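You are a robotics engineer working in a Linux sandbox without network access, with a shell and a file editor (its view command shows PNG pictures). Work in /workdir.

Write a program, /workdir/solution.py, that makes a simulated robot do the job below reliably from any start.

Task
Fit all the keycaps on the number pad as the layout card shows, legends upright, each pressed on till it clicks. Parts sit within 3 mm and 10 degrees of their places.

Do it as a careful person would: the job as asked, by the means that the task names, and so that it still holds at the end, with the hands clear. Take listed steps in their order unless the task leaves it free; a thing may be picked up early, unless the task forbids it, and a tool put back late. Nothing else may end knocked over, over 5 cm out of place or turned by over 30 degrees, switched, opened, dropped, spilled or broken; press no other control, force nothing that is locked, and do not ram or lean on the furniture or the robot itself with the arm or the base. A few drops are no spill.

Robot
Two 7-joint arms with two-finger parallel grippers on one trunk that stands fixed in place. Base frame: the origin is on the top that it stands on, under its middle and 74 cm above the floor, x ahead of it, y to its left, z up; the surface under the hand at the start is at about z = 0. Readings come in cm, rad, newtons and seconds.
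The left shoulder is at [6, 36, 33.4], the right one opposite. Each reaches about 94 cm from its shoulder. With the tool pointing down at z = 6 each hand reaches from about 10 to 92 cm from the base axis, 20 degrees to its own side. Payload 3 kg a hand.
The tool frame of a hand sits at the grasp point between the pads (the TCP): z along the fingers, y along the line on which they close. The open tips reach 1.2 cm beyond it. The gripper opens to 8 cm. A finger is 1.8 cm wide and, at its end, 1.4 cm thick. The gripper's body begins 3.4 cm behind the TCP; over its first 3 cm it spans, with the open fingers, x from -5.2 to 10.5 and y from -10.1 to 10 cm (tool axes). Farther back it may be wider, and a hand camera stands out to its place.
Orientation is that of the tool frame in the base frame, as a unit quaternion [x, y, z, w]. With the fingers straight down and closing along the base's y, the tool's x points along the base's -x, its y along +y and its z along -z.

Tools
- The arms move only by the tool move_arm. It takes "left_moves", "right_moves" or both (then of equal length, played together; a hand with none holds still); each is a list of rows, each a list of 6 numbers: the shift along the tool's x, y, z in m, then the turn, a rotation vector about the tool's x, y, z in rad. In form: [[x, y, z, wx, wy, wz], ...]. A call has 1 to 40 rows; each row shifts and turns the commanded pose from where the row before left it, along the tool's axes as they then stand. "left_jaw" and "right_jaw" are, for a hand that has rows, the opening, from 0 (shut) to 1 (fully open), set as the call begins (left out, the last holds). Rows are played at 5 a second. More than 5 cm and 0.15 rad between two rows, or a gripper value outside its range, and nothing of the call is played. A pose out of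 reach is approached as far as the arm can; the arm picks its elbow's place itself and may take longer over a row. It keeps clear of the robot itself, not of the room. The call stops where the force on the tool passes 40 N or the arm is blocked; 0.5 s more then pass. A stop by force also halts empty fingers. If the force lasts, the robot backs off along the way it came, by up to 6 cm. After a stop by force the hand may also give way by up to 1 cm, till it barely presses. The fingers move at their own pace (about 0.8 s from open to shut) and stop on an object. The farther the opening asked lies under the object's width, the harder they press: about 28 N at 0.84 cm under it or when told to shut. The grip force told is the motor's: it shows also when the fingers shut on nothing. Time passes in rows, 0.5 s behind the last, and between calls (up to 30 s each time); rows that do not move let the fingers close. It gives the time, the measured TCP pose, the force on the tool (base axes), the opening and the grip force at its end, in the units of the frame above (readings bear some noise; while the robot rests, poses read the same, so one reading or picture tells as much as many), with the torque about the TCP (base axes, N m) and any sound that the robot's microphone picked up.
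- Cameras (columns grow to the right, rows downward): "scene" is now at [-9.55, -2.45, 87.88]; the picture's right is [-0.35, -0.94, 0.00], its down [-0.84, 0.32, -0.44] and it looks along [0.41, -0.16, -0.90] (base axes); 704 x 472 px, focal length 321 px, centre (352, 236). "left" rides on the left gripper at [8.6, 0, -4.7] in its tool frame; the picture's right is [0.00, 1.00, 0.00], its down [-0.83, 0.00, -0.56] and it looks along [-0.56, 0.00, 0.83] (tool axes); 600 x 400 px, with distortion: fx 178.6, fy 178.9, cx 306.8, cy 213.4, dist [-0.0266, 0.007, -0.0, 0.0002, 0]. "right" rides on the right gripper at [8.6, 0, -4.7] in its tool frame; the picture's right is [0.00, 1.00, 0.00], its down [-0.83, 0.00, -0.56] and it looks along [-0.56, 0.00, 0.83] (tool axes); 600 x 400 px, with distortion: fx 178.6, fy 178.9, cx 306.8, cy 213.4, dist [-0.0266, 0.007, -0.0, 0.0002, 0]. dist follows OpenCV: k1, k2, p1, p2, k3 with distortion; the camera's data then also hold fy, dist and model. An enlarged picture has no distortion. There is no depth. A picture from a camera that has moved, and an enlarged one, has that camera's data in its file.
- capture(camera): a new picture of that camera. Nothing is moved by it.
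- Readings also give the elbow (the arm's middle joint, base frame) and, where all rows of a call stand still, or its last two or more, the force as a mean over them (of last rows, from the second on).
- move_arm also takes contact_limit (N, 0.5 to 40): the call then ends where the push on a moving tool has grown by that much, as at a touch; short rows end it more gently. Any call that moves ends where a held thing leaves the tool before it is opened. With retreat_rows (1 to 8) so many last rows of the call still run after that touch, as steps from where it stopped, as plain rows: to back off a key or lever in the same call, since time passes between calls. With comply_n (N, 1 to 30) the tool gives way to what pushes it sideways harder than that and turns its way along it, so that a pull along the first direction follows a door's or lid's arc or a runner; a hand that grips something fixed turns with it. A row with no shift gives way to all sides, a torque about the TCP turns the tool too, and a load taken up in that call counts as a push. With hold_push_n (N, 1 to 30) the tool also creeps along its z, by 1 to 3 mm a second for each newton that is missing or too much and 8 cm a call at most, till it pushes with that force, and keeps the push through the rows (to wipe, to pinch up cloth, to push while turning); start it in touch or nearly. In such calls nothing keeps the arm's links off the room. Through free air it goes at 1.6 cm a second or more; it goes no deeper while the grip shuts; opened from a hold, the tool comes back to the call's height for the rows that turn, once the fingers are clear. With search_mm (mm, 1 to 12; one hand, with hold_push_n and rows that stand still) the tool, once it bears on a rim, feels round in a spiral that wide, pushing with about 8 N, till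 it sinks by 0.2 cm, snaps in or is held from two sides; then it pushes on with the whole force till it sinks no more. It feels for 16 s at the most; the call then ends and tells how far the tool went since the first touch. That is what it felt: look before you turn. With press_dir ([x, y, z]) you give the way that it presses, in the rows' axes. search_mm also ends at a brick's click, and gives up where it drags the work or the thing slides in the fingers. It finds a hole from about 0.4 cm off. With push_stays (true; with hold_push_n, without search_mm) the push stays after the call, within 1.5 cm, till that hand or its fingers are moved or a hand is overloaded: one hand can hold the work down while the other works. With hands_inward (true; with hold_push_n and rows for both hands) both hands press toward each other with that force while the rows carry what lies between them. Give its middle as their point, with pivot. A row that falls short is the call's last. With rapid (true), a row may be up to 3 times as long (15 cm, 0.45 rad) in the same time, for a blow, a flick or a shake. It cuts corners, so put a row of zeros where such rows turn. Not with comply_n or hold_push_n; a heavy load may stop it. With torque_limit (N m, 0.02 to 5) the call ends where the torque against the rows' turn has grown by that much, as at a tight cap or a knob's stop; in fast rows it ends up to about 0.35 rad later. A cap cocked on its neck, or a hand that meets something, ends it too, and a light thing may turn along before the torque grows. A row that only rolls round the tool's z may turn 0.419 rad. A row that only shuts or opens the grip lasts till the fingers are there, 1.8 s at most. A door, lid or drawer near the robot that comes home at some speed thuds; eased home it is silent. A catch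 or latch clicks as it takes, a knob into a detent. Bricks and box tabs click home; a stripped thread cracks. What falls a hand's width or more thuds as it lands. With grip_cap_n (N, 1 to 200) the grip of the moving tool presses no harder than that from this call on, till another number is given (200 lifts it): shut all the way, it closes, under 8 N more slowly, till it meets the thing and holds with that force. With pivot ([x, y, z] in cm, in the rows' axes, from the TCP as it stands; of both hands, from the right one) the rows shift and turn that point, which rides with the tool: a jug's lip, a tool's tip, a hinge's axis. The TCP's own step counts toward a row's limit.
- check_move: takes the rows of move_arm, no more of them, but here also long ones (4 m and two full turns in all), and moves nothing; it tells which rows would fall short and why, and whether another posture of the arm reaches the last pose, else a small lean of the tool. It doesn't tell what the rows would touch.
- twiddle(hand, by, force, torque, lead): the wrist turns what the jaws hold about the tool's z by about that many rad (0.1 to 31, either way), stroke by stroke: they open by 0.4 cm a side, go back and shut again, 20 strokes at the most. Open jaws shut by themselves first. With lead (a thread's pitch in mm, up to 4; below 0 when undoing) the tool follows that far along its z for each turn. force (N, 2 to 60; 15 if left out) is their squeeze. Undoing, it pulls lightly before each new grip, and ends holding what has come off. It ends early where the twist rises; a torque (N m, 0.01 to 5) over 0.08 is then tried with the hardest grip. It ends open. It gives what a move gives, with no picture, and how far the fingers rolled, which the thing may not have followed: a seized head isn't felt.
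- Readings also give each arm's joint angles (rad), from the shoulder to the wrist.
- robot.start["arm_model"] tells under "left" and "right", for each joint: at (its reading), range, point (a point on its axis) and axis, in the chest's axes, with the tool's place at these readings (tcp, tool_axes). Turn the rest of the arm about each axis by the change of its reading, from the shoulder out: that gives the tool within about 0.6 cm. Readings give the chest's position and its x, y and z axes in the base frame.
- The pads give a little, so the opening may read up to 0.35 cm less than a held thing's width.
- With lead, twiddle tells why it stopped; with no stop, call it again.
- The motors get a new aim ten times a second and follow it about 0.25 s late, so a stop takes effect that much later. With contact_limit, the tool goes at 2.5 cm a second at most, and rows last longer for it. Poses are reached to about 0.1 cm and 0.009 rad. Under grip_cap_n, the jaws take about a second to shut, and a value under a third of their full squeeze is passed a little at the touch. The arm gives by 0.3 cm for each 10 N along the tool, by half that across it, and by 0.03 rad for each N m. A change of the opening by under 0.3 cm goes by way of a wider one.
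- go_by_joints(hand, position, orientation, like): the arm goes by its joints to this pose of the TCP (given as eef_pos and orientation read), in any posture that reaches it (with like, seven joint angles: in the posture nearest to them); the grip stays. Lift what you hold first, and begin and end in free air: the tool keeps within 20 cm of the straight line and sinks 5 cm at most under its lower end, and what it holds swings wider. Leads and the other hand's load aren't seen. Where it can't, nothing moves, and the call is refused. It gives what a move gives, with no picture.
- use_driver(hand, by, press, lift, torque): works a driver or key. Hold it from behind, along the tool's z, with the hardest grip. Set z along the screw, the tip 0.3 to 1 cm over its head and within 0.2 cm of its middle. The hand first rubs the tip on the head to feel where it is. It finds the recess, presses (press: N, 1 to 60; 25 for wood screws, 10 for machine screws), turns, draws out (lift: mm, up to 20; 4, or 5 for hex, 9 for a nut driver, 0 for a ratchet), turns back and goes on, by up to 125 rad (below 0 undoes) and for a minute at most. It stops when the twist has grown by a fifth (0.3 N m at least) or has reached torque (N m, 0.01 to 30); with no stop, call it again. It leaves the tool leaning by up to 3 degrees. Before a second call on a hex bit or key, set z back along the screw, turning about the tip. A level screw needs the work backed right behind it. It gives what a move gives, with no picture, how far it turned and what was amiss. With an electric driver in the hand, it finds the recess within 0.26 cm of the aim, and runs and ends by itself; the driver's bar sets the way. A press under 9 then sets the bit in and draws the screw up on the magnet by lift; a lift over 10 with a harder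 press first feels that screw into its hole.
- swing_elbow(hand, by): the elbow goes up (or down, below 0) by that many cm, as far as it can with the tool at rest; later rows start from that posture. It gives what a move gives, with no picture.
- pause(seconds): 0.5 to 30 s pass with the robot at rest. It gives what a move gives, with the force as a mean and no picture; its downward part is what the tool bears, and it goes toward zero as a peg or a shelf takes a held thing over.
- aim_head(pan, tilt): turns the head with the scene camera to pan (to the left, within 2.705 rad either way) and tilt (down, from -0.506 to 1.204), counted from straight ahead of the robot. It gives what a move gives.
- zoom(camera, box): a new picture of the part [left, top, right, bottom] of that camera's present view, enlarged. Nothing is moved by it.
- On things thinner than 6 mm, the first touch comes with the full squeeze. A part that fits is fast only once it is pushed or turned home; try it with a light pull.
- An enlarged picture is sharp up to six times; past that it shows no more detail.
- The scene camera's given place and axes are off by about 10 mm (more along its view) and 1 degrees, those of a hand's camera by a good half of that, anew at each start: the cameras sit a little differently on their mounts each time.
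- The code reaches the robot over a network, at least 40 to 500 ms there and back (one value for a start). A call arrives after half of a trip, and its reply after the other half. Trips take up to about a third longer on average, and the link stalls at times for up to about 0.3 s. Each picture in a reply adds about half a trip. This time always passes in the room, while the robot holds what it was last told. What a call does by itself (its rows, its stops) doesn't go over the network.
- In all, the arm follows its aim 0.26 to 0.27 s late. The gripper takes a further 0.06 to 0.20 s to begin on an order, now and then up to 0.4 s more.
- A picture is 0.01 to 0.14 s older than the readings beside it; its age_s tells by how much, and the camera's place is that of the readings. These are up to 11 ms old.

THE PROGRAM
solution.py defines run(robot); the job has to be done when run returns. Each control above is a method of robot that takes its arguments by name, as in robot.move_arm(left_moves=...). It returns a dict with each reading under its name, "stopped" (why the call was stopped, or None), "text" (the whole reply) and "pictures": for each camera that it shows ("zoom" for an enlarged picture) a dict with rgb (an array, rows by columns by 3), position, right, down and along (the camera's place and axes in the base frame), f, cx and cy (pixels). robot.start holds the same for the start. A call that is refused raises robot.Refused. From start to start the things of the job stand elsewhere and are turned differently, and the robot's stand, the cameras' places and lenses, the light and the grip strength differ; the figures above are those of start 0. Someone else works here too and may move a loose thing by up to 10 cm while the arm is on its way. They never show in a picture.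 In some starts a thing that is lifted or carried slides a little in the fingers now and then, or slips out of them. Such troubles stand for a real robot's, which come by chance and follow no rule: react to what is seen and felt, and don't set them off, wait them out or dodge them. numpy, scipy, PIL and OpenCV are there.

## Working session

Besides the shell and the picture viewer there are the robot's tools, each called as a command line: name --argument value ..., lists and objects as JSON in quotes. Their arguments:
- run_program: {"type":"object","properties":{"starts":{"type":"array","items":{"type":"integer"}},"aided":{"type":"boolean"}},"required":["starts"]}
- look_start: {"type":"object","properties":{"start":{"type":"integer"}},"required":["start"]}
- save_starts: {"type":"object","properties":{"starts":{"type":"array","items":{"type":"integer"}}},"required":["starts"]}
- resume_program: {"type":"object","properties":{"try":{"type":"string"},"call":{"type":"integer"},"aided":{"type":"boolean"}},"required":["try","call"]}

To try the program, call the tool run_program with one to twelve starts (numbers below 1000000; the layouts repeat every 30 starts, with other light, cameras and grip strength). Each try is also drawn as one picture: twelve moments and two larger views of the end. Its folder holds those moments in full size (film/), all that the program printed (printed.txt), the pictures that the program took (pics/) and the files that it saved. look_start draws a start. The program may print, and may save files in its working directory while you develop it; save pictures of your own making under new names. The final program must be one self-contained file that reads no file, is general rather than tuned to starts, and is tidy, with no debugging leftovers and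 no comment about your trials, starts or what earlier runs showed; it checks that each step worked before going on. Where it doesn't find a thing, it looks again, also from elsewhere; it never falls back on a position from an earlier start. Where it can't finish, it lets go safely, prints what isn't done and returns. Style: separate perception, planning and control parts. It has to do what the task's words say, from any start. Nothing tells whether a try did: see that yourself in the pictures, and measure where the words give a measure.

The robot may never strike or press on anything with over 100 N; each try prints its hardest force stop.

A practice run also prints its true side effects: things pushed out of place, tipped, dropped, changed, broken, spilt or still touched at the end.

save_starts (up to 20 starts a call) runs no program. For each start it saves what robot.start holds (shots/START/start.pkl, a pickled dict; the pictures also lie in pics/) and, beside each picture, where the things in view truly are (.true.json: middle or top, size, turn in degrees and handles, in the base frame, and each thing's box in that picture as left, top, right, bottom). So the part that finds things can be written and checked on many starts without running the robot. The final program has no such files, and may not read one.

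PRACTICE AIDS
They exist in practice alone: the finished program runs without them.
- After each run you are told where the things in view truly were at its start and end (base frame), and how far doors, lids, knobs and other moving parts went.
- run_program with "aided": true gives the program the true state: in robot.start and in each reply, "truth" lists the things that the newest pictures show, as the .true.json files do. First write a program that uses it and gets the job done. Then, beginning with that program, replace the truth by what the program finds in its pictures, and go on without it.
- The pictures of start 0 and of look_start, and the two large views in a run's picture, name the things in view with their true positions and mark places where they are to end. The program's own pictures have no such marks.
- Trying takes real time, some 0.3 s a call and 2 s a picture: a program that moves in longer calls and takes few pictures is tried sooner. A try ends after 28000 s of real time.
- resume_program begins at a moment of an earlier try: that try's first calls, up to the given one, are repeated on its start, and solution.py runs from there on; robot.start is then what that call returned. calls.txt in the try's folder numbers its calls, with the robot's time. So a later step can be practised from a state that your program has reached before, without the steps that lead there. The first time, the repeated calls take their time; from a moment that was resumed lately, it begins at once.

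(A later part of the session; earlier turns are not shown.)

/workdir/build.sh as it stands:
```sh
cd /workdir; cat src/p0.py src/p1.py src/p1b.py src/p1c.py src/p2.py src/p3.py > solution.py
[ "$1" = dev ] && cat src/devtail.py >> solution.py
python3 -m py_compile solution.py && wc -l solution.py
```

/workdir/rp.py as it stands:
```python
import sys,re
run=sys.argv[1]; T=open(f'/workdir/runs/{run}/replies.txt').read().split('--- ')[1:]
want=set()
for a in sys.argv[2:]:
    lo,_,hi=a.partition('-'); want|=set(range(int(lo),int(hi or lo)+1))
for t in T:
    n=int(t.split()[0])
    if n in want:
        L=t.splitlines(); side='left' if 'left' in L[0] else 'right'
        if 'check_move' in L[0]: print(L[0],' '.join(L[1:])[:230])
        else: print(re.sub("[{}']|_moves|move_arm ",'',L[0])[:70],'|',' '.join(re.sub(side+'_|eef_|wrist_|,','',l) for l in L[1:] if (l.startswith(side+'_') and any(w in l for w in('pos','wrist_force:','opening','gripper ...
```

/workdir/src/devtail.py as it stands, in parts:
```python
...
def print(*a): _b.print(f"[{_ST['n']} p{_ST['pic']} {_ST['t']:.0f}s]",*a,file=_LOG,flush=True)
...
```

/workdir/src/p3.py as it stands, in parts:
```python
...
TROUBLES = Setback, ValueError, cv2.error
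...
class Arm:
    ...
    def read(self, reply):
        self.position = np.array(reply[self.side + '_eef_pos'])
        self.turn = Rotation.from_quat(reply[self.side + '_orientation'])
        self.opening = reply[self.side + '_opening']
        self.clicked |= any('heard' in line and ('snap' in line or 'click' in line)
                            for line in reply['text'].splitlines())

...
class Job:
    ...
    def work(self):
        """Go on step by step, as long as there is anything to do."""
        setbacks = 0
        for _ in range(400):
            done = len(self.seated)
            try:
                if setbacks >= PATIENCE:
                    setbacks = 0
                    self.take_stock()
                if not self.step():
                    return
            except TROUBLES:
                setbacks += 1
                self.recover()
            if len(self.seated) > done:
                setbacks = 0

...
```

```bash
cd /workdir; for x in "043_start3013 800" "044_start4028 568" "046_start5027 203" "049_start5043 368" "046_start5010 185"; do set -- $x; echo $1; python3 rp.py $1 $(($2-1))-$(($2+2)) | cut -c1-170; done; grep -A30 '^--- 368 ' runs/049_start5043/replies.txt | cut -c1-200 | head -32
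```

```text
043_start3013
799 right: 1 | pos: [31.21 10.33 4.52] force: [-1.4 1.6 0.4] opening: 1.37 gripper_force: 6.7
800 right: 3, grip_cap_n: 8, right_jaw: 0.27125 | pos: [31.33 10.3 4.45] force: [1.0 0.2 1.1] opening: 2.19 gripper_force: 0.0
801 right: 4 | pos: [31.26 10.28 5.09] force: [-0.3 -0.3 -0.7] opening: 2.08 gripper_force: 0.0
802 right: 3 | pos: [31.3 10.22 7.2] force: [0.3 -0.2 -0.2] opening: 2.04 gripper_force: 0.0
044_start4028
567 left: 13, contact_limit: 4 | pos: [23.57 -2.17 4.5] force: [0.3 0.6 1.4] opening: 1.41 gripper_force: 6.3
568 left: 3, grip_cap_n: 8, left_jaw: 0.23875 | pos: [23.54 -2.17 4.47] force: [-0.3 -0.6 0.5] opening: 1.91 gripper_force: 0.1
569 left: 4 | pos: [23.58 -2.17 5.17] force: [-0.1 0.0 -0.3] opening: 1.9 gripper_force: 0.1
570 left: 3 | pos: [23.6 -2.16 7.09] force: [-0.1 0.0 -0.2] opening: 1.9 gripper_force: 0.1
046_start5027
202 right: 12, contact_limit: 4 | pos: [25.15 2.44 4.45] force: [0.0 2.1 1.8] opening: 1.39 gripper_force: 8.9
203 right: 3, grip_cap_n: 8, right_jaw: 0.27375 | pos: [25.11 2.4 4.49] force: [0.4 -0.7 1.6] opening: 1.78 gripper_force: 0.4
204 right: 4 | pos: [25.23 2.45 5.06] force: [0.2 0.4 0.0] opening: 1.47 gripper_force: 0.1
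205 right: 3 | pos: [25.13 2.41 7.05] force: [-0.4 0.2 -0.3] opening: 1.47 gripper_force: 0.0
049_start5043
367 right: 13, contact_limit: 4 | pos: [27.42 -7.81 4.42] force: [0.1 0.7 1.6] opening: 1.42 gripper_force: 6.6
368 right: 3, grip_cap_n: 8, right_jaw: 0.27749999999999997 | pos: [27.4 -7.85 4.46] force: [0.7 0.0 0.9] opening: 1.76 gripper_force: 0.1
369 right: 4 | pos: [27.38 -7.84 5.13] force: [-0.2 -0.8 -0.8] opening: 1.76 gripper_force: 0.0
370 right: 3 | pos: [27.4 -7.88 7.14] force: [0.3 -0.3 0.4] opening: 1.76 gripper_force: 0.1
046_start5010
184 right: 1 | pos: [17.85 -2.65 5.3] force: [-0.3 -0.1 -0.7] opening: 0.01 gripper_force: 21.6
185 right: 21, contact_limit: 5 | pos: [17.89 -2.57 4.48] force: [0.1 -0.8 0.1] opening: 1.31 gripper_force: 27.9 heard: snap
186 right: 4 | pos: [17.89 -2.67 5.24] force: [-0.2 -0.6 -1.0] opening: 0.01 gripper_force: 0.1
187 right: 2 | pos: [17.89 -2.66 6.63] force: [-0.7 -0.1 -0.1] opening: 0.01 gripper_force: 0.1
--- 368 move_arm {'right_moves': 3, 'grip_cap_n': 8, 'right_jaw': 0.27749999999999997}
t: 554.7
left_eef_pos: [-31.23, 80.44, 40.01]
left_orientation: [0.906, -0.423, -0.001, 0.0]
left_wrist_force: [-0.4, -1.0, 0.6]
left_mean force: [0.38, -0.1, -0.01]
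left_moment: [-0.01, 0.0, 0.0]
left_opening: 2.23
left_gripper_force: 0.0
left_joint angles: [-2.169, 0.056, -0.101, 1.822, 0.005, 1.26, -0.003]
left_elbow: [-0.22, 43.73, 64.57]
right_eef_pos: [27.4, -7.85, 4.46]
right_orientation: [0.704, -0.698, 0.091, 0.089]
right_wrist_force: [0.7, 0.0, 0.9]
right_mean force: [-1.02, 1.39, 3.58]
right_moment: [-0.01, 0.0, -0.01]
right_opening: 1.76
right_gripper_force: 0.1
right_joint angles: [0.496, 0.253, 0.391, 2.681, -0.569, 0.494, -0.155]
right_elbow: [17.9, -25.95, 62.37]
right joints allow a turn about the tool's z of: [2.443, -3.84]
chest position: [-0.01, -0.01, 33.4]
chest axes: [[1.0, 0.0, 0.0], [0.0, 1.0, 0.0], [0.0, 0.0, 1.0]]
head pan, tilt: [0.002, 1.201]
stops so far: 1,
--- 369 move_arm {'right_moves': 4}
t: 556.2
left_eef_pos: [-31.24, 80.44, 40.01]
left_orientation: [0.906, -0.423, -0.001, 0.0]
left_wrist_force: [-0.4, -0.3, 0.2]
left_moment: [-0.02, -0.01, -0.01]
```

```bash
cd /workdir; python3 - <<'E'
p='src/p3.py'; s=open(p).read()
s=s.replace('''            except TROUBLES:
                setbacks += 1
''','''            except TROUBLES as trouble:
                print(f'Setback: {str(trouble).split(";")[0]}.')
                setbacks += 1
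''')
open(p,'w').write(s)
E
sh build.sh; diff old/final_052.py solution.py; cp solution.py old/final_053.py; rm -rf old/src_053; cp -r src old/src_053; md5sum solution.py
```

```text
1974 solution.py
1923c1923,1924
<             except TROUBLES:
---
>             except TROUBLES as trouble:
>                 print(f'Setback: {str(trouble).split(";")[0]}.')
7db4675056fb43d4d1e43539a03e39f3  solution.py
```

run_program --starts '[6003,6005,6009,6011,6013,6014,6017,6019,6020,6021,6022,6023]'

```text
start 6003: the program ran to its end; ended at 908 s after 610 calls; force stops 0; side effects: none; picture: runs/053_start6003/film.png
truly, at the start (base frame, cm): number pad middle [27.8, -6.5, 1.1], turned -90.0 degrees; num lock keycap middle [43.3, 16.7, 0.6], turned -31.0 degrees; slash keycap middle [15.3, -11.7, 0.6], turned -159.0 degrees; star keycap middle [17.3, -31.0, 0.6], turned -57.0 degrees; minus keycap middle [36.8, -11.3, 0.6], turned -138.0 degrees; seven keycap middle [34.2, -28.4, 1.0], turned -175.0 degrees; eight keycap middle [44.5, -30.4, 0.6], turned -11.0 degrees; nine keycap middle [38.0, -6.3, 0.6], turned 137.0 degrees; plus keycap middle [42.1, -21.0, 0.6], turned -173.0 degrees; four keycap middle [31.6, -36.9, 0.6], turned -158.0 degrees; five keycap middle [14.6, 2.3, 0.6], turned 137.0 degrees; six keycap middle [42.6, -8.5, 0.6], turned -168.0 degrees; one keycap middle [24.1, 21.9, 0.6], turned -79.0 degrees; two keycap middle [39.9, -31.0, 0.6], turned -161.0 degrees; three keycap middle [34.7, 9.1, 1.0], turned -46.0 degrees; enter keycap middle [28.1, 4.2, 1.0], turned 12.0 degrees
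truly, at the end (base frame, cm): number pad middle [27.8, -6.5, 1.1], turned -90.0 degrees; num lock keycap middle [31.2, -3.6, 2.8], turned -87.0 degrees; slash keycap middle [31.2, -5.6, 2.8], turned -91.0 degrees; star keycap middle [31.2, -7.5, 2.8], turned -90.0 degrees; minus keycap middle [31.2, -9.4, 2.8], turned -89.0 degrees; seven keycap middle [29.3, -3.7, 2.8], turned -90.0 degrees; eight keycap middle [29.3, -5.6, 2.8], turned -91.0 degrees; nine keycap middle [29.3, -7.5, 2.8], turned -90.0 degrees; plus keycap middle [28.4, -9.4, 2.8], turned -90.0 degrees; four keycap middle [27.4, -3.7, 2.8], turned -88.0 degrees; five keycap middle [27.4, -5.6, 2.8], turned -87.0 degrees; six keycap middle [27.4, -7.5, 2.8], turned -90.0 degrees; one keycap middle [25.5, -3.7, 2.8], turned -93.0 degrees; two keycap middle [25.5, -5.6, 2.8], turned -90.0 degrees; three keycap middle [25.5, -7.5, 2.8], turned -90.0 degrees; enter keycap middle [24.6, -9.4, 2.8], turned -89.0 degrees
All the caps are fitted.

start 6005: the program ran to its end; ended at 907 s after 624 calls; force stops 0; side effects: none; picture: runs/053_start6005/film.png
truly, at the start (base frame, cm): number pad middle [37.0, 6.6, 1.1], turned 87.0 degrees; num lock keycap middle [43.2, 28.0, 0.6], turned -14.0 degrees; slash keycap middle [29.9, 14.9, 0.6], turned -125.0 degrees; star keycap middle [25.5, -25.7, 0.6], turned -77.0 degrees; minus keycap middle [36.2, -4.8, 1.0], turned -100.0 degrees; seven keycap middle [34.6, -13.4, 1.0], turned -173.0 degrees; eight keycap middle [14.4, -19.6, 0.6], turned 68.0 degrees; nine keycap middle [16.1, 15.0, 0.6], turned -178.0 degrees; plus keycap middle [24.7, -1.7, 1.0], turned -2.0 degrees; four keycap middle [17.2, -15.4, 0.6], turned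 -32.0 degrees; five keycap middle [25.2, 12.2, 0.6], turned -31.0 degrees; six keycap middle [13.3, 26.0, 0.6], turned -35.0 degrees; two keycap middle [21.4, 6.0, 0.6], turned 171.0 degrees; three keycap middle [9.2, 14.2, 0.6], turned 31.0 degrees; enter keycap middle [29.4, 21.8, 1.0], turned -62.0 degrees; zero keycap middle [24.5, -8.4, 1.0], turned -87.0 degrees
truly, at the end (base frame, cm): number pad middle [37.0, 6.6, 1.1], turned 87.0 degrees; num lock keycap middle [33.5, 3.9, 2.8], turned 87.0 degrees; slash keycap middle [33.6, 5.8, 2.8], turned 88.0 degrees; star keycap middle [33.7, 7.7, 2.8], turned 86.0 degrees; minus keycap middle [33.8, 9.6, 2.8], turned 90.0 degrees; seven keycap middle [35.4, 3.8, 2.8], turned 87.0 degrees; eight keycap middle [35.5, 5.7, 2.8], turned 86.0 degrees; nine keycap middle [35.6, 7.6, 2.8], turned 87.0 degrees; plus keycap middle [36.6, 9.4, 2.8], turned 87.0 degrees; four keycap middle [37.3, 3.7, 2.8], turned 87.0 degrees; five keycap middle [37.4, 5.6, 2.8], turned 90.0 degrees; six keycap middle [37.5, 7.5, 2.8], turned 87.0 degrees; one keycap middle [39.2, 3.6, 2.8], turned 87.0 degrees; two keycap middle [39.3, 5.5, 2.8], turned 87.0 degrees; three keycap middle [39.4, 7.4, 2.8], turned 87.0 degrees; enter keycap middle [40.4, 9.3, 2.8], turned 88.0 degrees
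All the caps are fitted.

start 6009: the program ran to its end; ended at 1361 s after 700 calls; force stops 0; side effects: none; picture: runs/053_start6009/film.png
truly, at the start (base frame, cm): number pad middle [27.8, 3.5, 1.1], turned -90.0 degrees; num lock keycap middle [37.2, 25.0, 1.0], turned 177.0 degrees; slash keycap middle [19.5, -1.4, 0.6], turned -85.0 degrees; star keycap middle [12.0, -25.5, 0.6], turned 123.0 degrees; minus keycap middle [12.7, -2.0, 0.6], turned -138.0 degrees; seven keycap middle [34.6, -18.4, 1.0], turned -173.0 degrees; eight keycap middle [36.5, -14.1, 1.0], turned -136.0 degrees; nine keycap middle [42.6, 11.5, 0.6], turned 56.0 degrees; plus keycap middle [7.4, -7.3, 0.6], turned -138.0 degrees; four keycap middle [16.2, -11.6, 0.6], turned -63.0 degrees; five keycap middle [37.8, 9.2, 0.6], turned 66.0 degrees; six keycap middle [23.2, 19.8, 1.0], turned 39.0 degrees; one keycap middle [28.9, 31.8, 0.6], turned 166.0 degrees; two keycap middle [44.2, -16.3, 0.6], turned 12.0 degrees; three keycap middle [3.8, 24.8, 0.6], turned 99.0 degrees; enter keycap middle [17.0, 5.1, 0.6], turned 167.0 degrees
truly, at the end (base frame, cm): number pad middle [27.8, 3.5, 1.1], turned -90.0 degrees; num lock keycap middle [31.2, 6.4, 2.8], turned -88.0 degrees; slash keycap middle [31.2, 4.5, 2.8], turned -89.0 degrees; star keycap middle [31.2, 2.6, 2.8], turned -90.0 degrees; minus keycap middle [31.2, 0.7, 2.8], turned -90.0 degrees; seven keycap middle [29.3, 6.4, 2.8], turned -89.0 degrees; eight keycap middle [29.3, 4.5, 2.8], turned -91.0 degrees; nine keycap middle [29.3, 2.6, 2.8], turned -92.0 degrees; plus keycap middle [28.3, 0.7, 2.8], turned -90.0 degrees; four keycap middle [27.3, 6.4, 2.8], turned -93.0 degrees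; five keycap middle [27.4, 4.5, 2.8], turned -87.0 degrees; six keycap middle [27.4, 2.6, 2.8], turned -90.0 degrees; one keycap middle [25.4, 6.4, 2.8], turned -89.0 degrees; two keycap middle [25.4, 4.5, 2.8], turned -88.0 degrees; three keycap middle [25.5, 2.6, 2.8], turned -89.0 degrees; enter keycap middle [24.5, 0.6, 2.8], turned -93.0 degrees
All the caps are fitted.

start 6011: the program ran to its end; ended at 1120 s after 709 calls; force stops 0; side effects: none; picture: runs/053_start6011/film.png
truly, at the start (base frame, cm): number pad middle [27.8, 8.5, 1.1], turned -90.0 degrees; num lock keycap middle [40.6, 31.2, 0.6], turned -3.0 degrees; slash keycap middle [14.2, 14.2, 0.6], turned 76.0 degrees; star keycap middle [42.3, -4.3, 0.6], turned -6.0 degrees; minus keycap middle [26.5, -24.3, 0.6], turned 106.0 degrees; seven keycap middle [34.6, -13.4, 1.0], turned -173.0 degrees; eight keycap middle [12.4, 7.1, 0.6], turned -39.0 degrees; nine keycap middle [47.2, 31.1, 0.6], turned 14.0 degrees; plus keycap middle [41.3, 3.7, 0.6], turned -58.0 degrees; four keycap middle [30.1, -14.1, 1.0], turned 20.0 degrees; five keycap middle [32.1, 19.8, 1.0], turned 24.0 degrees; six keycap middle [21.2, 35.6, 0.6], turned 12.0 degrees; one keycap middle [16.8, 7.2, 0.6], turned -19.0 degrees; two keycap middle [36.4, 11.7, 0.6], turned 68.0 degrees; three keycap middle [21.5, 41.2, 0.6], turned 155.0 degrees; enter keycap middle [26.7, 31.7, 1.0], turned -48.0 degrees
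truly, at the end (base frame, cm): number pad middle [27.8, 8.5, 1.1], turned -90.0 degrees; num lock keycap middle [31.2, 11.4, 2.8], turned -87.0 degrees; slash keycap middle [31.2, 9.5, 2.8], turned -90.0 degrees; star keycap middle [31.2, 7.6, 2.8], turned -90.0 degrees; minus keycap middle [31.2, 5.7, 2.8], turned -91.0 degrees; seven keycap middle [29.3, 11.4, 2.8], turned -90.0 degrees; eight keycap middle [29.3, 9.5, 2.8], turned -92.0 degrees; nine keycap middle [29.3, 7.6, 2.8], turned -89.0 degrees; plus keycap middle [28.3, 5.6, 2.8], turned -90.0 degrees; four keycap middle [27.4, 11.4, 2.8], turned -90.0 degrees; five keycap middle [27.4, 9.5, 2.8], turned -90.0 degrees; six keycap middle [27.4, 7.5, 2.8], turned -90.0 degrees; one keycap middle [25.5, 11.4, 2.8], turned -90.0 degrees; two keycap middle [25.5, 9.5, 2.8], turned -90.0 degrees; three keycap middle [25.5, 7.5, 2.8], turned -90.0 degrees; enter keycap middle [24.5, 5.6, 2.8], turned -90.0 degrees
Setback: the cap is not where it was seen.
All the caps are fitted.

start 6013: the program ran to its end; ended at 1221 s after 738 calls; force stops 0; side effects: none; picture: runs/053_start6013/film.png
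truly, at the start (base frame, cm): number pad middle [27.8, 13.5, 1.1], turned -90.0 degrees; num lock keycap middle [11.4, 24.4, 0.6], turned 36.0 degrees; slash keycap middle [17.8, 12.5, 0.6], turned 39.0 degrees; star keycap middle [14.9, 18.6, 0.6], turned -13.0 degrees; minus keycap middle [14.9, 2.7, 0.6], turned 178.0 degrees; seven keycap middle [35.5, -10.9, 1.0], turned -161.0 degrees; eight keycap middle [43.8, 9.8, 0.6], turned -112.0 degrees; nine keycap middle [32.4, 42.7, 0.6], turned 83.0 degrees; plus keycap middle [38.5, 18.1, 0.6], turned -90.0 degrees; four keycap middle [39.6, 11.7, 0.6], turned -168.0 degrees; five keycap middle [29.6, 29.2, 1.0], turned -123.0 degrees; six keycap middle [43.9, 36.4, 0.6], turned 101.0 degrees; one keycap middle [48.4, 40.4, 0.6], turned -169.0 degrees; two keycap middle [14.0, -12.4, 0.6], turned -7.0 degrees; three keycap middle [34.0, 35.4, 1.0], turned -143.0 degrees; enter keycap middle [43.0, 18.2, 0.6], turned 2.0 degrees
truly, at the end (base frame, cm): number pad middle [27.8, 13.5, 1.1], turned -90.0 degrees; num lock keycap middle [31.2, 16.4, 2.8], turned -90.0 degrees; slash keycap middle [31.2, 14.5, 2.8], turned -91.0 degrees; star keycap middle [31.2, 12.6, 2.8], turned -90.0 degrees; minus keycap middle [31.2, 10.7, 2.8], turned -90.0 degrees; seven keycap middle [29.3, 16.4, 2.8], turned -89.0 degrees; eight keycap middle [29.3, 14.5, 2.8], turned -91.0 degrees; nine keycap middle [29.3, 12.6, 2.8], turned -90.0 degrees; plus keycap middle [28.4, 10.7, 2.8], turned -93.0 degrees; four keycap middle [27.4, 16.4, 2.8], turned -90.0 degrees; five keycap middle [27.4, 14.5, 2.8], turned -90.0 degrees; six keycap middle [27.4, 12.6, 2.8], turned -93.0 degrees; one keycap middle [25.5, 16.4, 2.8],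 turned -90.0 degrees; two keycap middle [25.5, 14.5, 2.8], turned -89.0 degrees; three keycap middle [25.5, 12.6, 2.8], turned -92.0 degrees; enter keycap middle [24.6, 10.7, 2.8], turned -90.0 degrees
Setback: the left arm was stopped in row 5 (left hand): the held thing left the tool.
Setback: the cap is not where it was seen.
All the caps are fitted.

start 6014: the program ran to its end; ended at 1421 s after 852 calls; force stops 0; side effects: none; picture: runs/053_start6014/film.png
truly, at the start (base frame, cm): number pad middle [27.8, 8.5, 1.1], turned -90.0 degrees; num lock keycap middle [18.2, 7.9, 0.6], turned 147.0 degrees; slash keycap middle [17.4, 33.9, 0.6], turned -18.0 degrees; star keycap middle [16.7, -10.6, 0.6], turned -21.0 degrees; minus keycap middle [12.5, 2.3, 0.6], turned -154.0 degrees; seven keycap middle [34.6, -13.4, 1.0], turned -173.0 degrees; eight keycap middle [4.2, 22.0, 0.6], turned 78.0 degrees; nine keycap middle [45.6, 34.1, 0.6], turned 55.0 degrees; plus keycap middle [13.9, -2.5, 0.6], turned 30.0 degrees; four keycap middle [30.2, -23.0, 0.6], turned -57.0 degrees; six keycap middle [40.3, 7.5, 0.6], turned 28.0 degrees; two keycap middle [38.0, 12.9, 0.6], turned -27.0 degrees; enter keycap middle [34.6, 30.2, 1.0], turned -172.0 degrees; zero keycap middle [24.5, -8.4, 1.0], turned -87.0 degrees; dot keycap middle [32.1, 35.5, 0.6], turned 90.0 degrees; knurled knob middle [44.2, 44.0, 1.2], turned -90.0 degrees
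truly, at the end (base frame, cm): number pad middle [27.7, 8.6, 1.1], turned -90.0 degrees; num lock keycap middle [31.1, 11.5, 2.8], turned -90.0 degrees; slash keycap middle [31.1, 9.6, 2.8], turned -90.0 degrees; star keycap middle [31.1, 7.7, 2.8], turned -91.0 degrees; minus keycap middle [31.1, 5.8, 2.8], turned -89.0 degrees; seven keycap middle [29.2, 11.5, 2.8], turned -91.0 degrees; eight keycap middle [29.2, 9.6, 2.8], turned -90.0 degrees; nine keycap middle [29.2, 7.7, 2.8], turned -90.0 degrees; plus keycap middle [28.2, 5.8, 2.8], turned -92.0 degrees; four keycap middle [27.3, 11.5, 2.8], turned -90.0 degrees; five keycap middle [27.3, 9.6, 2.8], turned -89.0 degrees; six keycap middle [27.3, 7.7, 2.8], turned -90.0 degrees; one keycap middle [25.4, 11.5, 2.8], turned -91.0 degrees; two keycap middle [25.4, 9.6, 2.8], turned -91.0 degrees; three keycap middle [25.4, 7.7, 2.8], turned -90.0 degrees; enter keycap middle [24.4, 5.8, 2.8], turned -89.0 degrees
Setback: the right arm was stopped in row 7 (right hand): the held thing left the tool.
Setback: the cap is not where it was seen.
All the caps are fitted.

start 6017: the program ran to its end; ended at 1179 s after 749 calls; force stops 0; side effects: none; picture: runs/053_start6017/film.png
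truly, at the start (base frame, cm): number pad middle [27.8, 3.5, 1.1], turned -90.0 degrees; num lock keycap middle [17.8, 35.8, 0.6], turned 34.0 degrees; slash keycap middle [45.0, 30.1, 0.6], turned -85.0 degrees; star keycap middle [18.9, -24.5, 0.6], turned 11.0 degrees; minus keycap middle [38.2, 3.9, 0.6], turned -136.0 degrees; seven keycap middle [33.4, -17.5, 1.0], turned -173.0 degrees; eight keycap middle [34.4, -30.0, 0.6], turned -150.0 degrees; nine keycap middle [42.9, 19.1, 0.6], turned 159.0 degrees; plus keycap middle [15.4, -3.4, 0.6], turned 14.0 degrees; four keycap middle [31.8, -25.1, 0.6], turned 43.0 degrees; five keycap middle [22.9, 13.1, 1.0], turned -114.0 degrees; six keycap middle [13.3, 7.0, 0.6], turned 58.0 degrees; one keycap middle [40.0, 13.0, 0.6], turned -169.0 degrees; two keycap middle [42.3, 2.7, 0.6], turned -13.0 degrees; three keycap middle [36.5, 24.7, 1.0], turned 77.0 degrees; enter keycap middle [26.3, 18.9, 1.0], turned -96.0 degrees
truly, at the end (base frame, cm): number pad middle [27.8, 3.5, 1.1], turned -90.0 degrees; num lock keycap middle [31.2, 6.4, 2.8], turned -87.0 degrees; slash keycap middle [31.2, 4.5, 2.8], turned -90.0 degrees; star keycap middle [31.2, 2.6, 2.8], turned -90.0 degrees; minus keycap middle [31.2, 0.7, 2.8], turned -91.0 degrees; seven keycap middle [29.2, 6.4, 2.8], turned -89.0 degrees; eight keycap middle [29.3, 4.5, 2.8], turned -90.0 degrees; nine keycap middle [29.3, 2.6, 2.8], turned -90.0 degrees; plus keycap middle [28.3, 0.7, 2.8], turned -90.0 degrees; four keycap middle [27.3, 6.4, 2.8], turned -89.0 degrees; five keycap middle [27.4, 4.5, 2.8], turned -90.0 degrees; six keycap middle [27.4, 2.6, 2.8], turned -90.0 degrees; one keycap middle [25.4, 6.4, 2.8], turned -89.0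 degrees; two keycap middle [25.4, 4.5, 2.8], turned -90.0 degrees; three keycap middle [25.5, 2.5, 2.8], turned -90.0 degrees; enter keycap middle [24.5, 0.6, 2.8], turned -90.0 degrees
All the caps are fitted.

start 6019: the program ran to its end; ended at 1232 s after 731 calls; force stops 0; side effects: none; picture: runs/053_start6019/film.png
truly, at the start (base frame, cm): number pad middle [20.1, -7.3, 1.1], turned -106.0 degrees; num lock keycap middle [14.6, 3.7, 0.6], turned -150.0 degrees; slash keycap middle [40.8, 16.0, 0.6], turned -17.0 degrees; star keycap middle [35.1, -5.6, 0.6], turned 60.0 degrees; minus keycap middle [38.6, -10.0, 0.6], turned -81.0 degrees; seven keycap middle [34.6, -28.4, 1.0], turned -173.0 degrees; eight keycap middle [45.0, -28.6, 0.6], turned 109.0 degrees; plus keycap middle [28.9, -23.2, 1.0], turned -20.0 degrees; four keycap middle [42.3, -22.9, 0.6], turned -177.0 degrees; five keycap middle [26.9, 12.6, 1.0], turned -82.0 degrees; six keycap middle [10.0, 22.4, 0.6], turned -84.0 degrees; one keycap middle [22.3, 15.2, 1.0], turned 111.0 degrees; two keycap middle [13.9, -17.8, 0.6], turned -44.0 degrees; three keycap middle [20.3, 23.5, 0.6], turned 108.0 degrees; enter keycap middle [40.4, -4.9, 0.6], turned -164.0 degrees; zero keycap middle [24.5, -23.4, 1.0], turned -87.0 degrees
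truly, at the end (base frame, cm): number pad middle [20.1, -7.3, 1.1], turned -106.0 degrees; num lock keycap middle [24.2, -5.5, 2.8], turned -105.0 degrees; slash keycap middle [23.6, -7.3, 2.8], turned -106.0 degrees; star keycap middle [23.1, -9.2, 2.8], turned -108.0 degrees; minus keycap middle [22.6, -11.0, 2.8], turned -106.0 degrees; seven keycap middle [22.3, -5.0, 2.8], turned -106.0 degrees; eight keycap middle [21.8, -6.8, 2.8], turned -106.0 degrees; nine keycap middle [21.3, -8.6, 2.8], turned -108.0 degrees; plus keycap middle [19.9, -10.2, 2.8], turned -106.0 degrees; four keycap middle [20.5, -4.5, 2.8], turned -106.0 degrees; five keycap middle [20.0, -6.3, 2.8], turned -106.0 degrees; six keycap middle [19.5, -8.1, 2.8], turned -106.0 degrees; one keycap middle [18.7, -3.9, 2.8], turned -106.0 degrees; two keycap middle [18.1, -5.8, 2.8], turned -106.0 degrees; three keycap middle [17.6, -7.6, 2.8], turned -108.0 degrees; enter keycap middle [16.2, -9.2, 2.8], turned -105.0 degrees
Setback: something lies in the way on the pad.
All the caps are fitted.

start 6020: the program ran to its end; ended at 1199 s after 698 calls; force stops 1, the hardest at 40 N; side effects: none; picture: runs/053_start6020/film.png
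truly, at the start (base frame, cm): number pad middle [27.8, 3.5, 1.1], turned -90.0 degrees; num lock keycap middle [31.9, 32.9, 0.6], turned -75.0 degrees; slash keycap middle [36.4, 4.4, 0.6], turned 164.0 degrees; star keycap middle [17.2, -14.8, 0.6], turned 169.0 degrees; minus keycap middle [14.3, -2.7, 0.6], turned 27.0 degrees; seven keycap middle [37.5, -19.8, 1.0], turned -169.0 degrees; eight keycap middle [23.2, -32.0, 0.6], turned 95.0 degrees; nine keycap middle [15.1, 26.8, 0.6], turned -106.0 degrees; plus keycap middle [22.1, -21.8, 0.6], turned 173.0 degrees; four keycap middle [33.7, -16.5, 1.0], turned -46.0 degrees; five keycap middle [24.5, 25.4, 1.0], turned -141.0 degrees; six keycap middle [20.4, 32.9, 0.6], turned 105.0 degrees; one keycap middle [13.9, 10.5, 0.6], turned -19.0 degrees; two keycap middle [11.7, 4.0, 0.6], turned -98.0 degrees; three keycap middle [41.0, 5.5, 0.6], turned -98.0 degrees; enter keycap middle [42.0, -0.2, 0.6], turned 11.0 degrees
truly, at the end (base frame, cm): number pad middle [27.8, 3.5, 1.1], turned -90.0 degrees; num lock keycap middle [31.2, 6.4, 2.8], turned -89.0 degrees; slash keycap middle [31.2, 4.5, 2.8], turned -90.0 degrees; star keycap middle [31.2, 2.6, 2.8], turned -91.0 degrees; minus keycap middle [31.2, 0.7, 2.8], turned -91.0 degrees; seven keycap middle [29.3, 6.4, 2.8], turned -90.0 degrees; eight keycap middle [29.3, 4.5, 2.8], turned -90.0 degrees; nine keycap middle [29.3, 2.6, 2.8], turned -90.0 degrees; plus keycap middle [28.4, 0.7, 2.8], turned -90.0 degrees; four keycap middle [27.4, 6.4, 2.8], turned -89.0 degrees; five keycap middle [27.4, 4.5, 2.8], turned -90.0 degrees; six keycap middle [27.4, 2.6, 2.8], turned -90.0 degrees; one keycap middle [25.5, 6.4, 2.8], turned -88.0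 degrees; two keycap middle [25.5, 4.5, 2.8], turned -89.0 degrees; three keycap middle [25.5, 2.6, 2.8], turned -90.0 degrees; enter keycap middle [24.5, 0.7, 2.8], turned -90.0 degrees
All the caps are fitted.

start 6021: the program ran to its end; ended at 1258 s after 797 calls; force stops 0; side effects: none; picture: runs/053_start6021/film.png
truly, at the start (base frame, cm): number pad middle [27.8, 3.5, 1.1], turned -90.0 degrees; num lock keycap middle [13.4, 0.8, 0.6], turned -171.0 degrees; slash keycap middle [40.4, 13.1, 0.6], turned 69.0 degrees; star keycap middle [12.0, 9.7, 0.6], turned -147.0 degrees; minus keycap middle [17.0, -21.8, 0.6], turned -164.0 degrees; seven keycap middle [34.6, -18.4, 1.0], turned -173.0 degrees; eight keycap middle [37.4, 2.9, 0.6], turned 13.0 degrees; plus keycap middle [11.3, -24.9, 0.6], turned -19.0 degrees; four keycap middle [17.3, 1.8, 0.6], turned -158.0 degrees; five keycap middle [43.6, 1.3, 0.6], turned -143.0 degrees; six keycap middle [43.6, 23.5, 0.6], turned 40.0 degrees; one keycap middle [16.8, 22.2, 0.6], turned 36.0 degrees; two keycap middle [36.5, -11.4, 1.0], turned -148.0 degrees; three keycap middle [15.1, 14.0, 0.6], turned 167.0 degrees; enter keycap middle [25.5, 20.9, 1.0], turned -32.0 degrees; zero keycap middle [24.5, -13.4, 1.0], turned -87.0 degrees
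truly, at the end (base frame, cm): number pad middle [27.8, 3.6, 1.1], turned -90.0 degrees; num lock keycap middle [31.3, 6.4, 2.8], turned -90.0 degrees; slash keycap middle [31.2, 4.5, 2.8], turned -91.0 degrees; star keycap middle [31.2, 2.6, 2.8], turned -91.0 degrees; minus keycap middle [31.2, 0.7, 2.8], turned -90.0 degrees; seven keycap middle [29.4, 6.4, 2.8], turned -91.0 degrees; eight keycap middle [29.3, 4.5, 2.8], turned -90.0 degrees; nine keycap middle [29.3, 2.6, 2.8], turned -90.0 degrees; plus keycap middle [28.4, 0.7, 2.8], turned -90.0 degrees; four keycap middle [27.4, 6.4, 2.8], turned -91.0 degrees; five keycap middle [27.4, 4.5, 2.8], turned -90.0 degrees; six keycap middle [27.4, 2.6, 2.8], turned -89.0 degrees; one keycap middle [25.5, 6.4, 2.8], turned -90.0 degrees; two keycap middle [25.5, 4.5, 2.8], turned -89.0 degrees; three keycap middle [25.5, 2.6, 2.8], turned -91.0 degrees; enter keycap middle [24.6, 0.7, 2.8], turned -89.0 degrees
Setback: the right arm was stopped in row 16 (right hand): the held thing left the tool.
Setback: the right arm fell short.
Setback: the right arm fell short.
All the caps are fitted.

start 6022: the program ran to its end; ended at 1431 s after 910 calls; force stops 0; side effects: none; picture: runs/053_start6022/film.png
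truly, at the start (base frame, cm): number pad middle [22.8, -1.5, 1.1], turned -90.0 degrees; num lock keycap middle [5.5, 11.6, 0.6], turned 156.0 degrees; slash keycap middle [10.4, 16.1, 0.6], turned -59.0 degrees; star keycap middle [10.2, -19.7, 0.6], turned -65.0 degrees; minus keycap middle [37.0, -12.9, 0.6], turned 5.0 degrees; seven keycap middle [29.6, -23.4, 1.0], turned -173.0 degrees; eight keycap middle [9.1, -13.7, 0.6], turned -111.0 degrees; nine keycap middle [19.7, 10.7, 1.0], turned 31.0 degrees; plus keycap middle [33.8, -6.0, 0.6], turned 19.0 degrees; four keycap middle [13.0, -12.8, 0.6], turned -86.0 degrees; six keycap middle [23.8, 10.8, 1.0], turned -12.0 degrees; one keycap middle [36.6, 5.2, 0.6], turned 44.0 degrees; two keycap middle [13.3, -2.1, 0.6], turned 169.0 degrees; three keycap middle [27.7, 9.4, 1.0], turned -174.0 degrees; enter keycap middle [37.0, 16.1, 0.6], turned 163.0 degrees; zero keycap middle [19.5, -18.4, 1.0], turned -87.0 degrees
truly, at the end (base frame, cm): number pad middle [22.8, -1.5, 1.1], turned -90.0 degrees; num lock keycap middle [26.2, 1.4, 2.8], turned -89.0 degrees; slash keycap middle [26.2, -0.5, 2.8], turned -90.0 degrees; star keycap middle [26.2, -2.5, 2.8], turned -90.0 degrees; minus keycap middle [26.2, -4.4, 2.8], turned -90.0 degrees; seven keycap middle [24.3, 1.4, 2.8], turned -94.0 degrees; eight keycap middle [24.3, -0.5, 2.8], turned -92.0 degrees; nine keycap middle [24.3, -2.5, 2.8], turned -90.0 degrees; plus keycap middle [23.4, -4.4, 2.8], turned -90.0 degrees; four keycap middle [22.4, 1.4, 2.8], turned -91.0 degrees; five keycap middle [22.4, -0.5, 2.8], turned -90.0 degrees; six keycap middle [22.4, -2.5, 2.8], turned -90.0 degrees; one keycap middle [20.5, 1.4, 2.8], turned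 -90.0 degrees; two keycap middle [20.5, -0.5, 2.8], turned -90.0 degrees; three keycap middle [20.5, -2.5, 2.8], turned -91.0 degrees; enter keycap middle [19.6, -4.4, 2.8], turned -90.0 degrees
Setback: the right arm was stopped in row 5 (right hand): the held thing left the tool.
Setback: the cap is not where it was seen.
Setback: the cap is not where it was seen.
All the caps are fitted.

start 6023: the program ran to its end; ended at 1390 s after 864 calls; force stops 0; side effects: none; picture: runs/053_start6023/film.png
truly, at the start (base frame, cm): number pad middle [27.8, 13.5, 1.1], turned -90.0 degrees; num lock keycap middle [44.7, 30.1, 0.6], turned 151.0 degrees; slash keycap middle [14.5, 22.6, 0.6], turned -135.0 degrees; star keycap middle [7.2, 7.2, 0.6], turned -76.0 degrees; minus keycap middle [16.0, -15.5, 0.6], turned -16.0 degrees; seven keycap middle [35.1, -9.6, 1.0], turned -172.0 degrees; plus keycap middle [25.9, 1.0, 1.0], turned -104.0 degrees; five keycap middle [42.6, 18.6, 0.6], turned -97.0 degrees; one keycap middle [42.1, 25.8, 0.6], turned 73.0 degrees; two keycap middle [19.7, 3.9, 0.6], turned -13.0 degrees; three keycap middle [42.0, 37.4, 0.6], turned -92.0 degrees; enter keycap middle [40.9, 13.3, 0.6], turned 63.0 degrees; zero keycap middle [25.0, -4.8, 1.0], turned -86.0 degrees; dot keycap middle [13.2, 15.4, 0.6], turned -72.0 degrees; layout card middle [57.8, 20.0, 13.3], turned -89.0 degrees; knurled knob middle [44.2, 49.0, 1.2], turned -90.0 degrees
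truly, at the end (base frame, cm): number pad middle [27.7, 13.2, 1.1], turned -90.0 degrees; num lock keycap middle [31.1, 16.1, 2.8], turned -91.0 degrees; slash keycap middle [31.2, 14.2, 2.8], turned -90.0 degrees; star keycap middle [31.2, 12.3, 2.8], turned -90.0 degrees; minus keycap middle [31.2, 10.4, 2.8], turned -91.0 degrees; seven keycap middle [29.2, 16.1, 2.8], turned -91.0 degrees; eight keycap middle [29.2, 14.2, 2.8], turned -90.0 degrees; nine keycap middle [29.3, 12.3, 2.8], turned -89.0 degrees; plus keycap middle [28.3, 10.4, 2.8], turned -92.0 degrees; four keycap middle [27.3, 16.1, 2.8], turned -90.0 degrees; five keycap middle [27.3, 14.2, 2.8], turned -93.0 degrees; six keycap middle [27.4, 12.3, 2.8], turned -90.0 degrees; one keycap middle [25.4, 16.1, 2.8], turned -93.0 degrees; two keycap middle [25.4, 14.2, 2.8], turned -93.0 degrees; three keycap middle [25.4, 12.3, 2.8], turned -89.0 degrees; enter keycap middle [24.5, 10.3, 2.8], turned -90.0 degrees
truly, parts that move: red mailer left back ear turns from 90 (shut) to 0 (open) degrees: 0 at the start, 0 to 0 on the way, 0 at the end; red mailer left inner wall turns from 90 (shut) to 0 (open) degrees: -0 at the start, -0 to -0 on the way, -0 at the end; stem slides from 0 (shut) to 4 (open) mm: -0 at the start, -0 to 1.4 on the way, -0 at the end
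Setback: the cap is not where it was seen.
Setback: the left arm was stopped in row 8 (left hand): the held thing left the tool.
Setback: the right arm was stopped in row 5 (right hand): the held thing left the tool.
All the caps are fitted.
```

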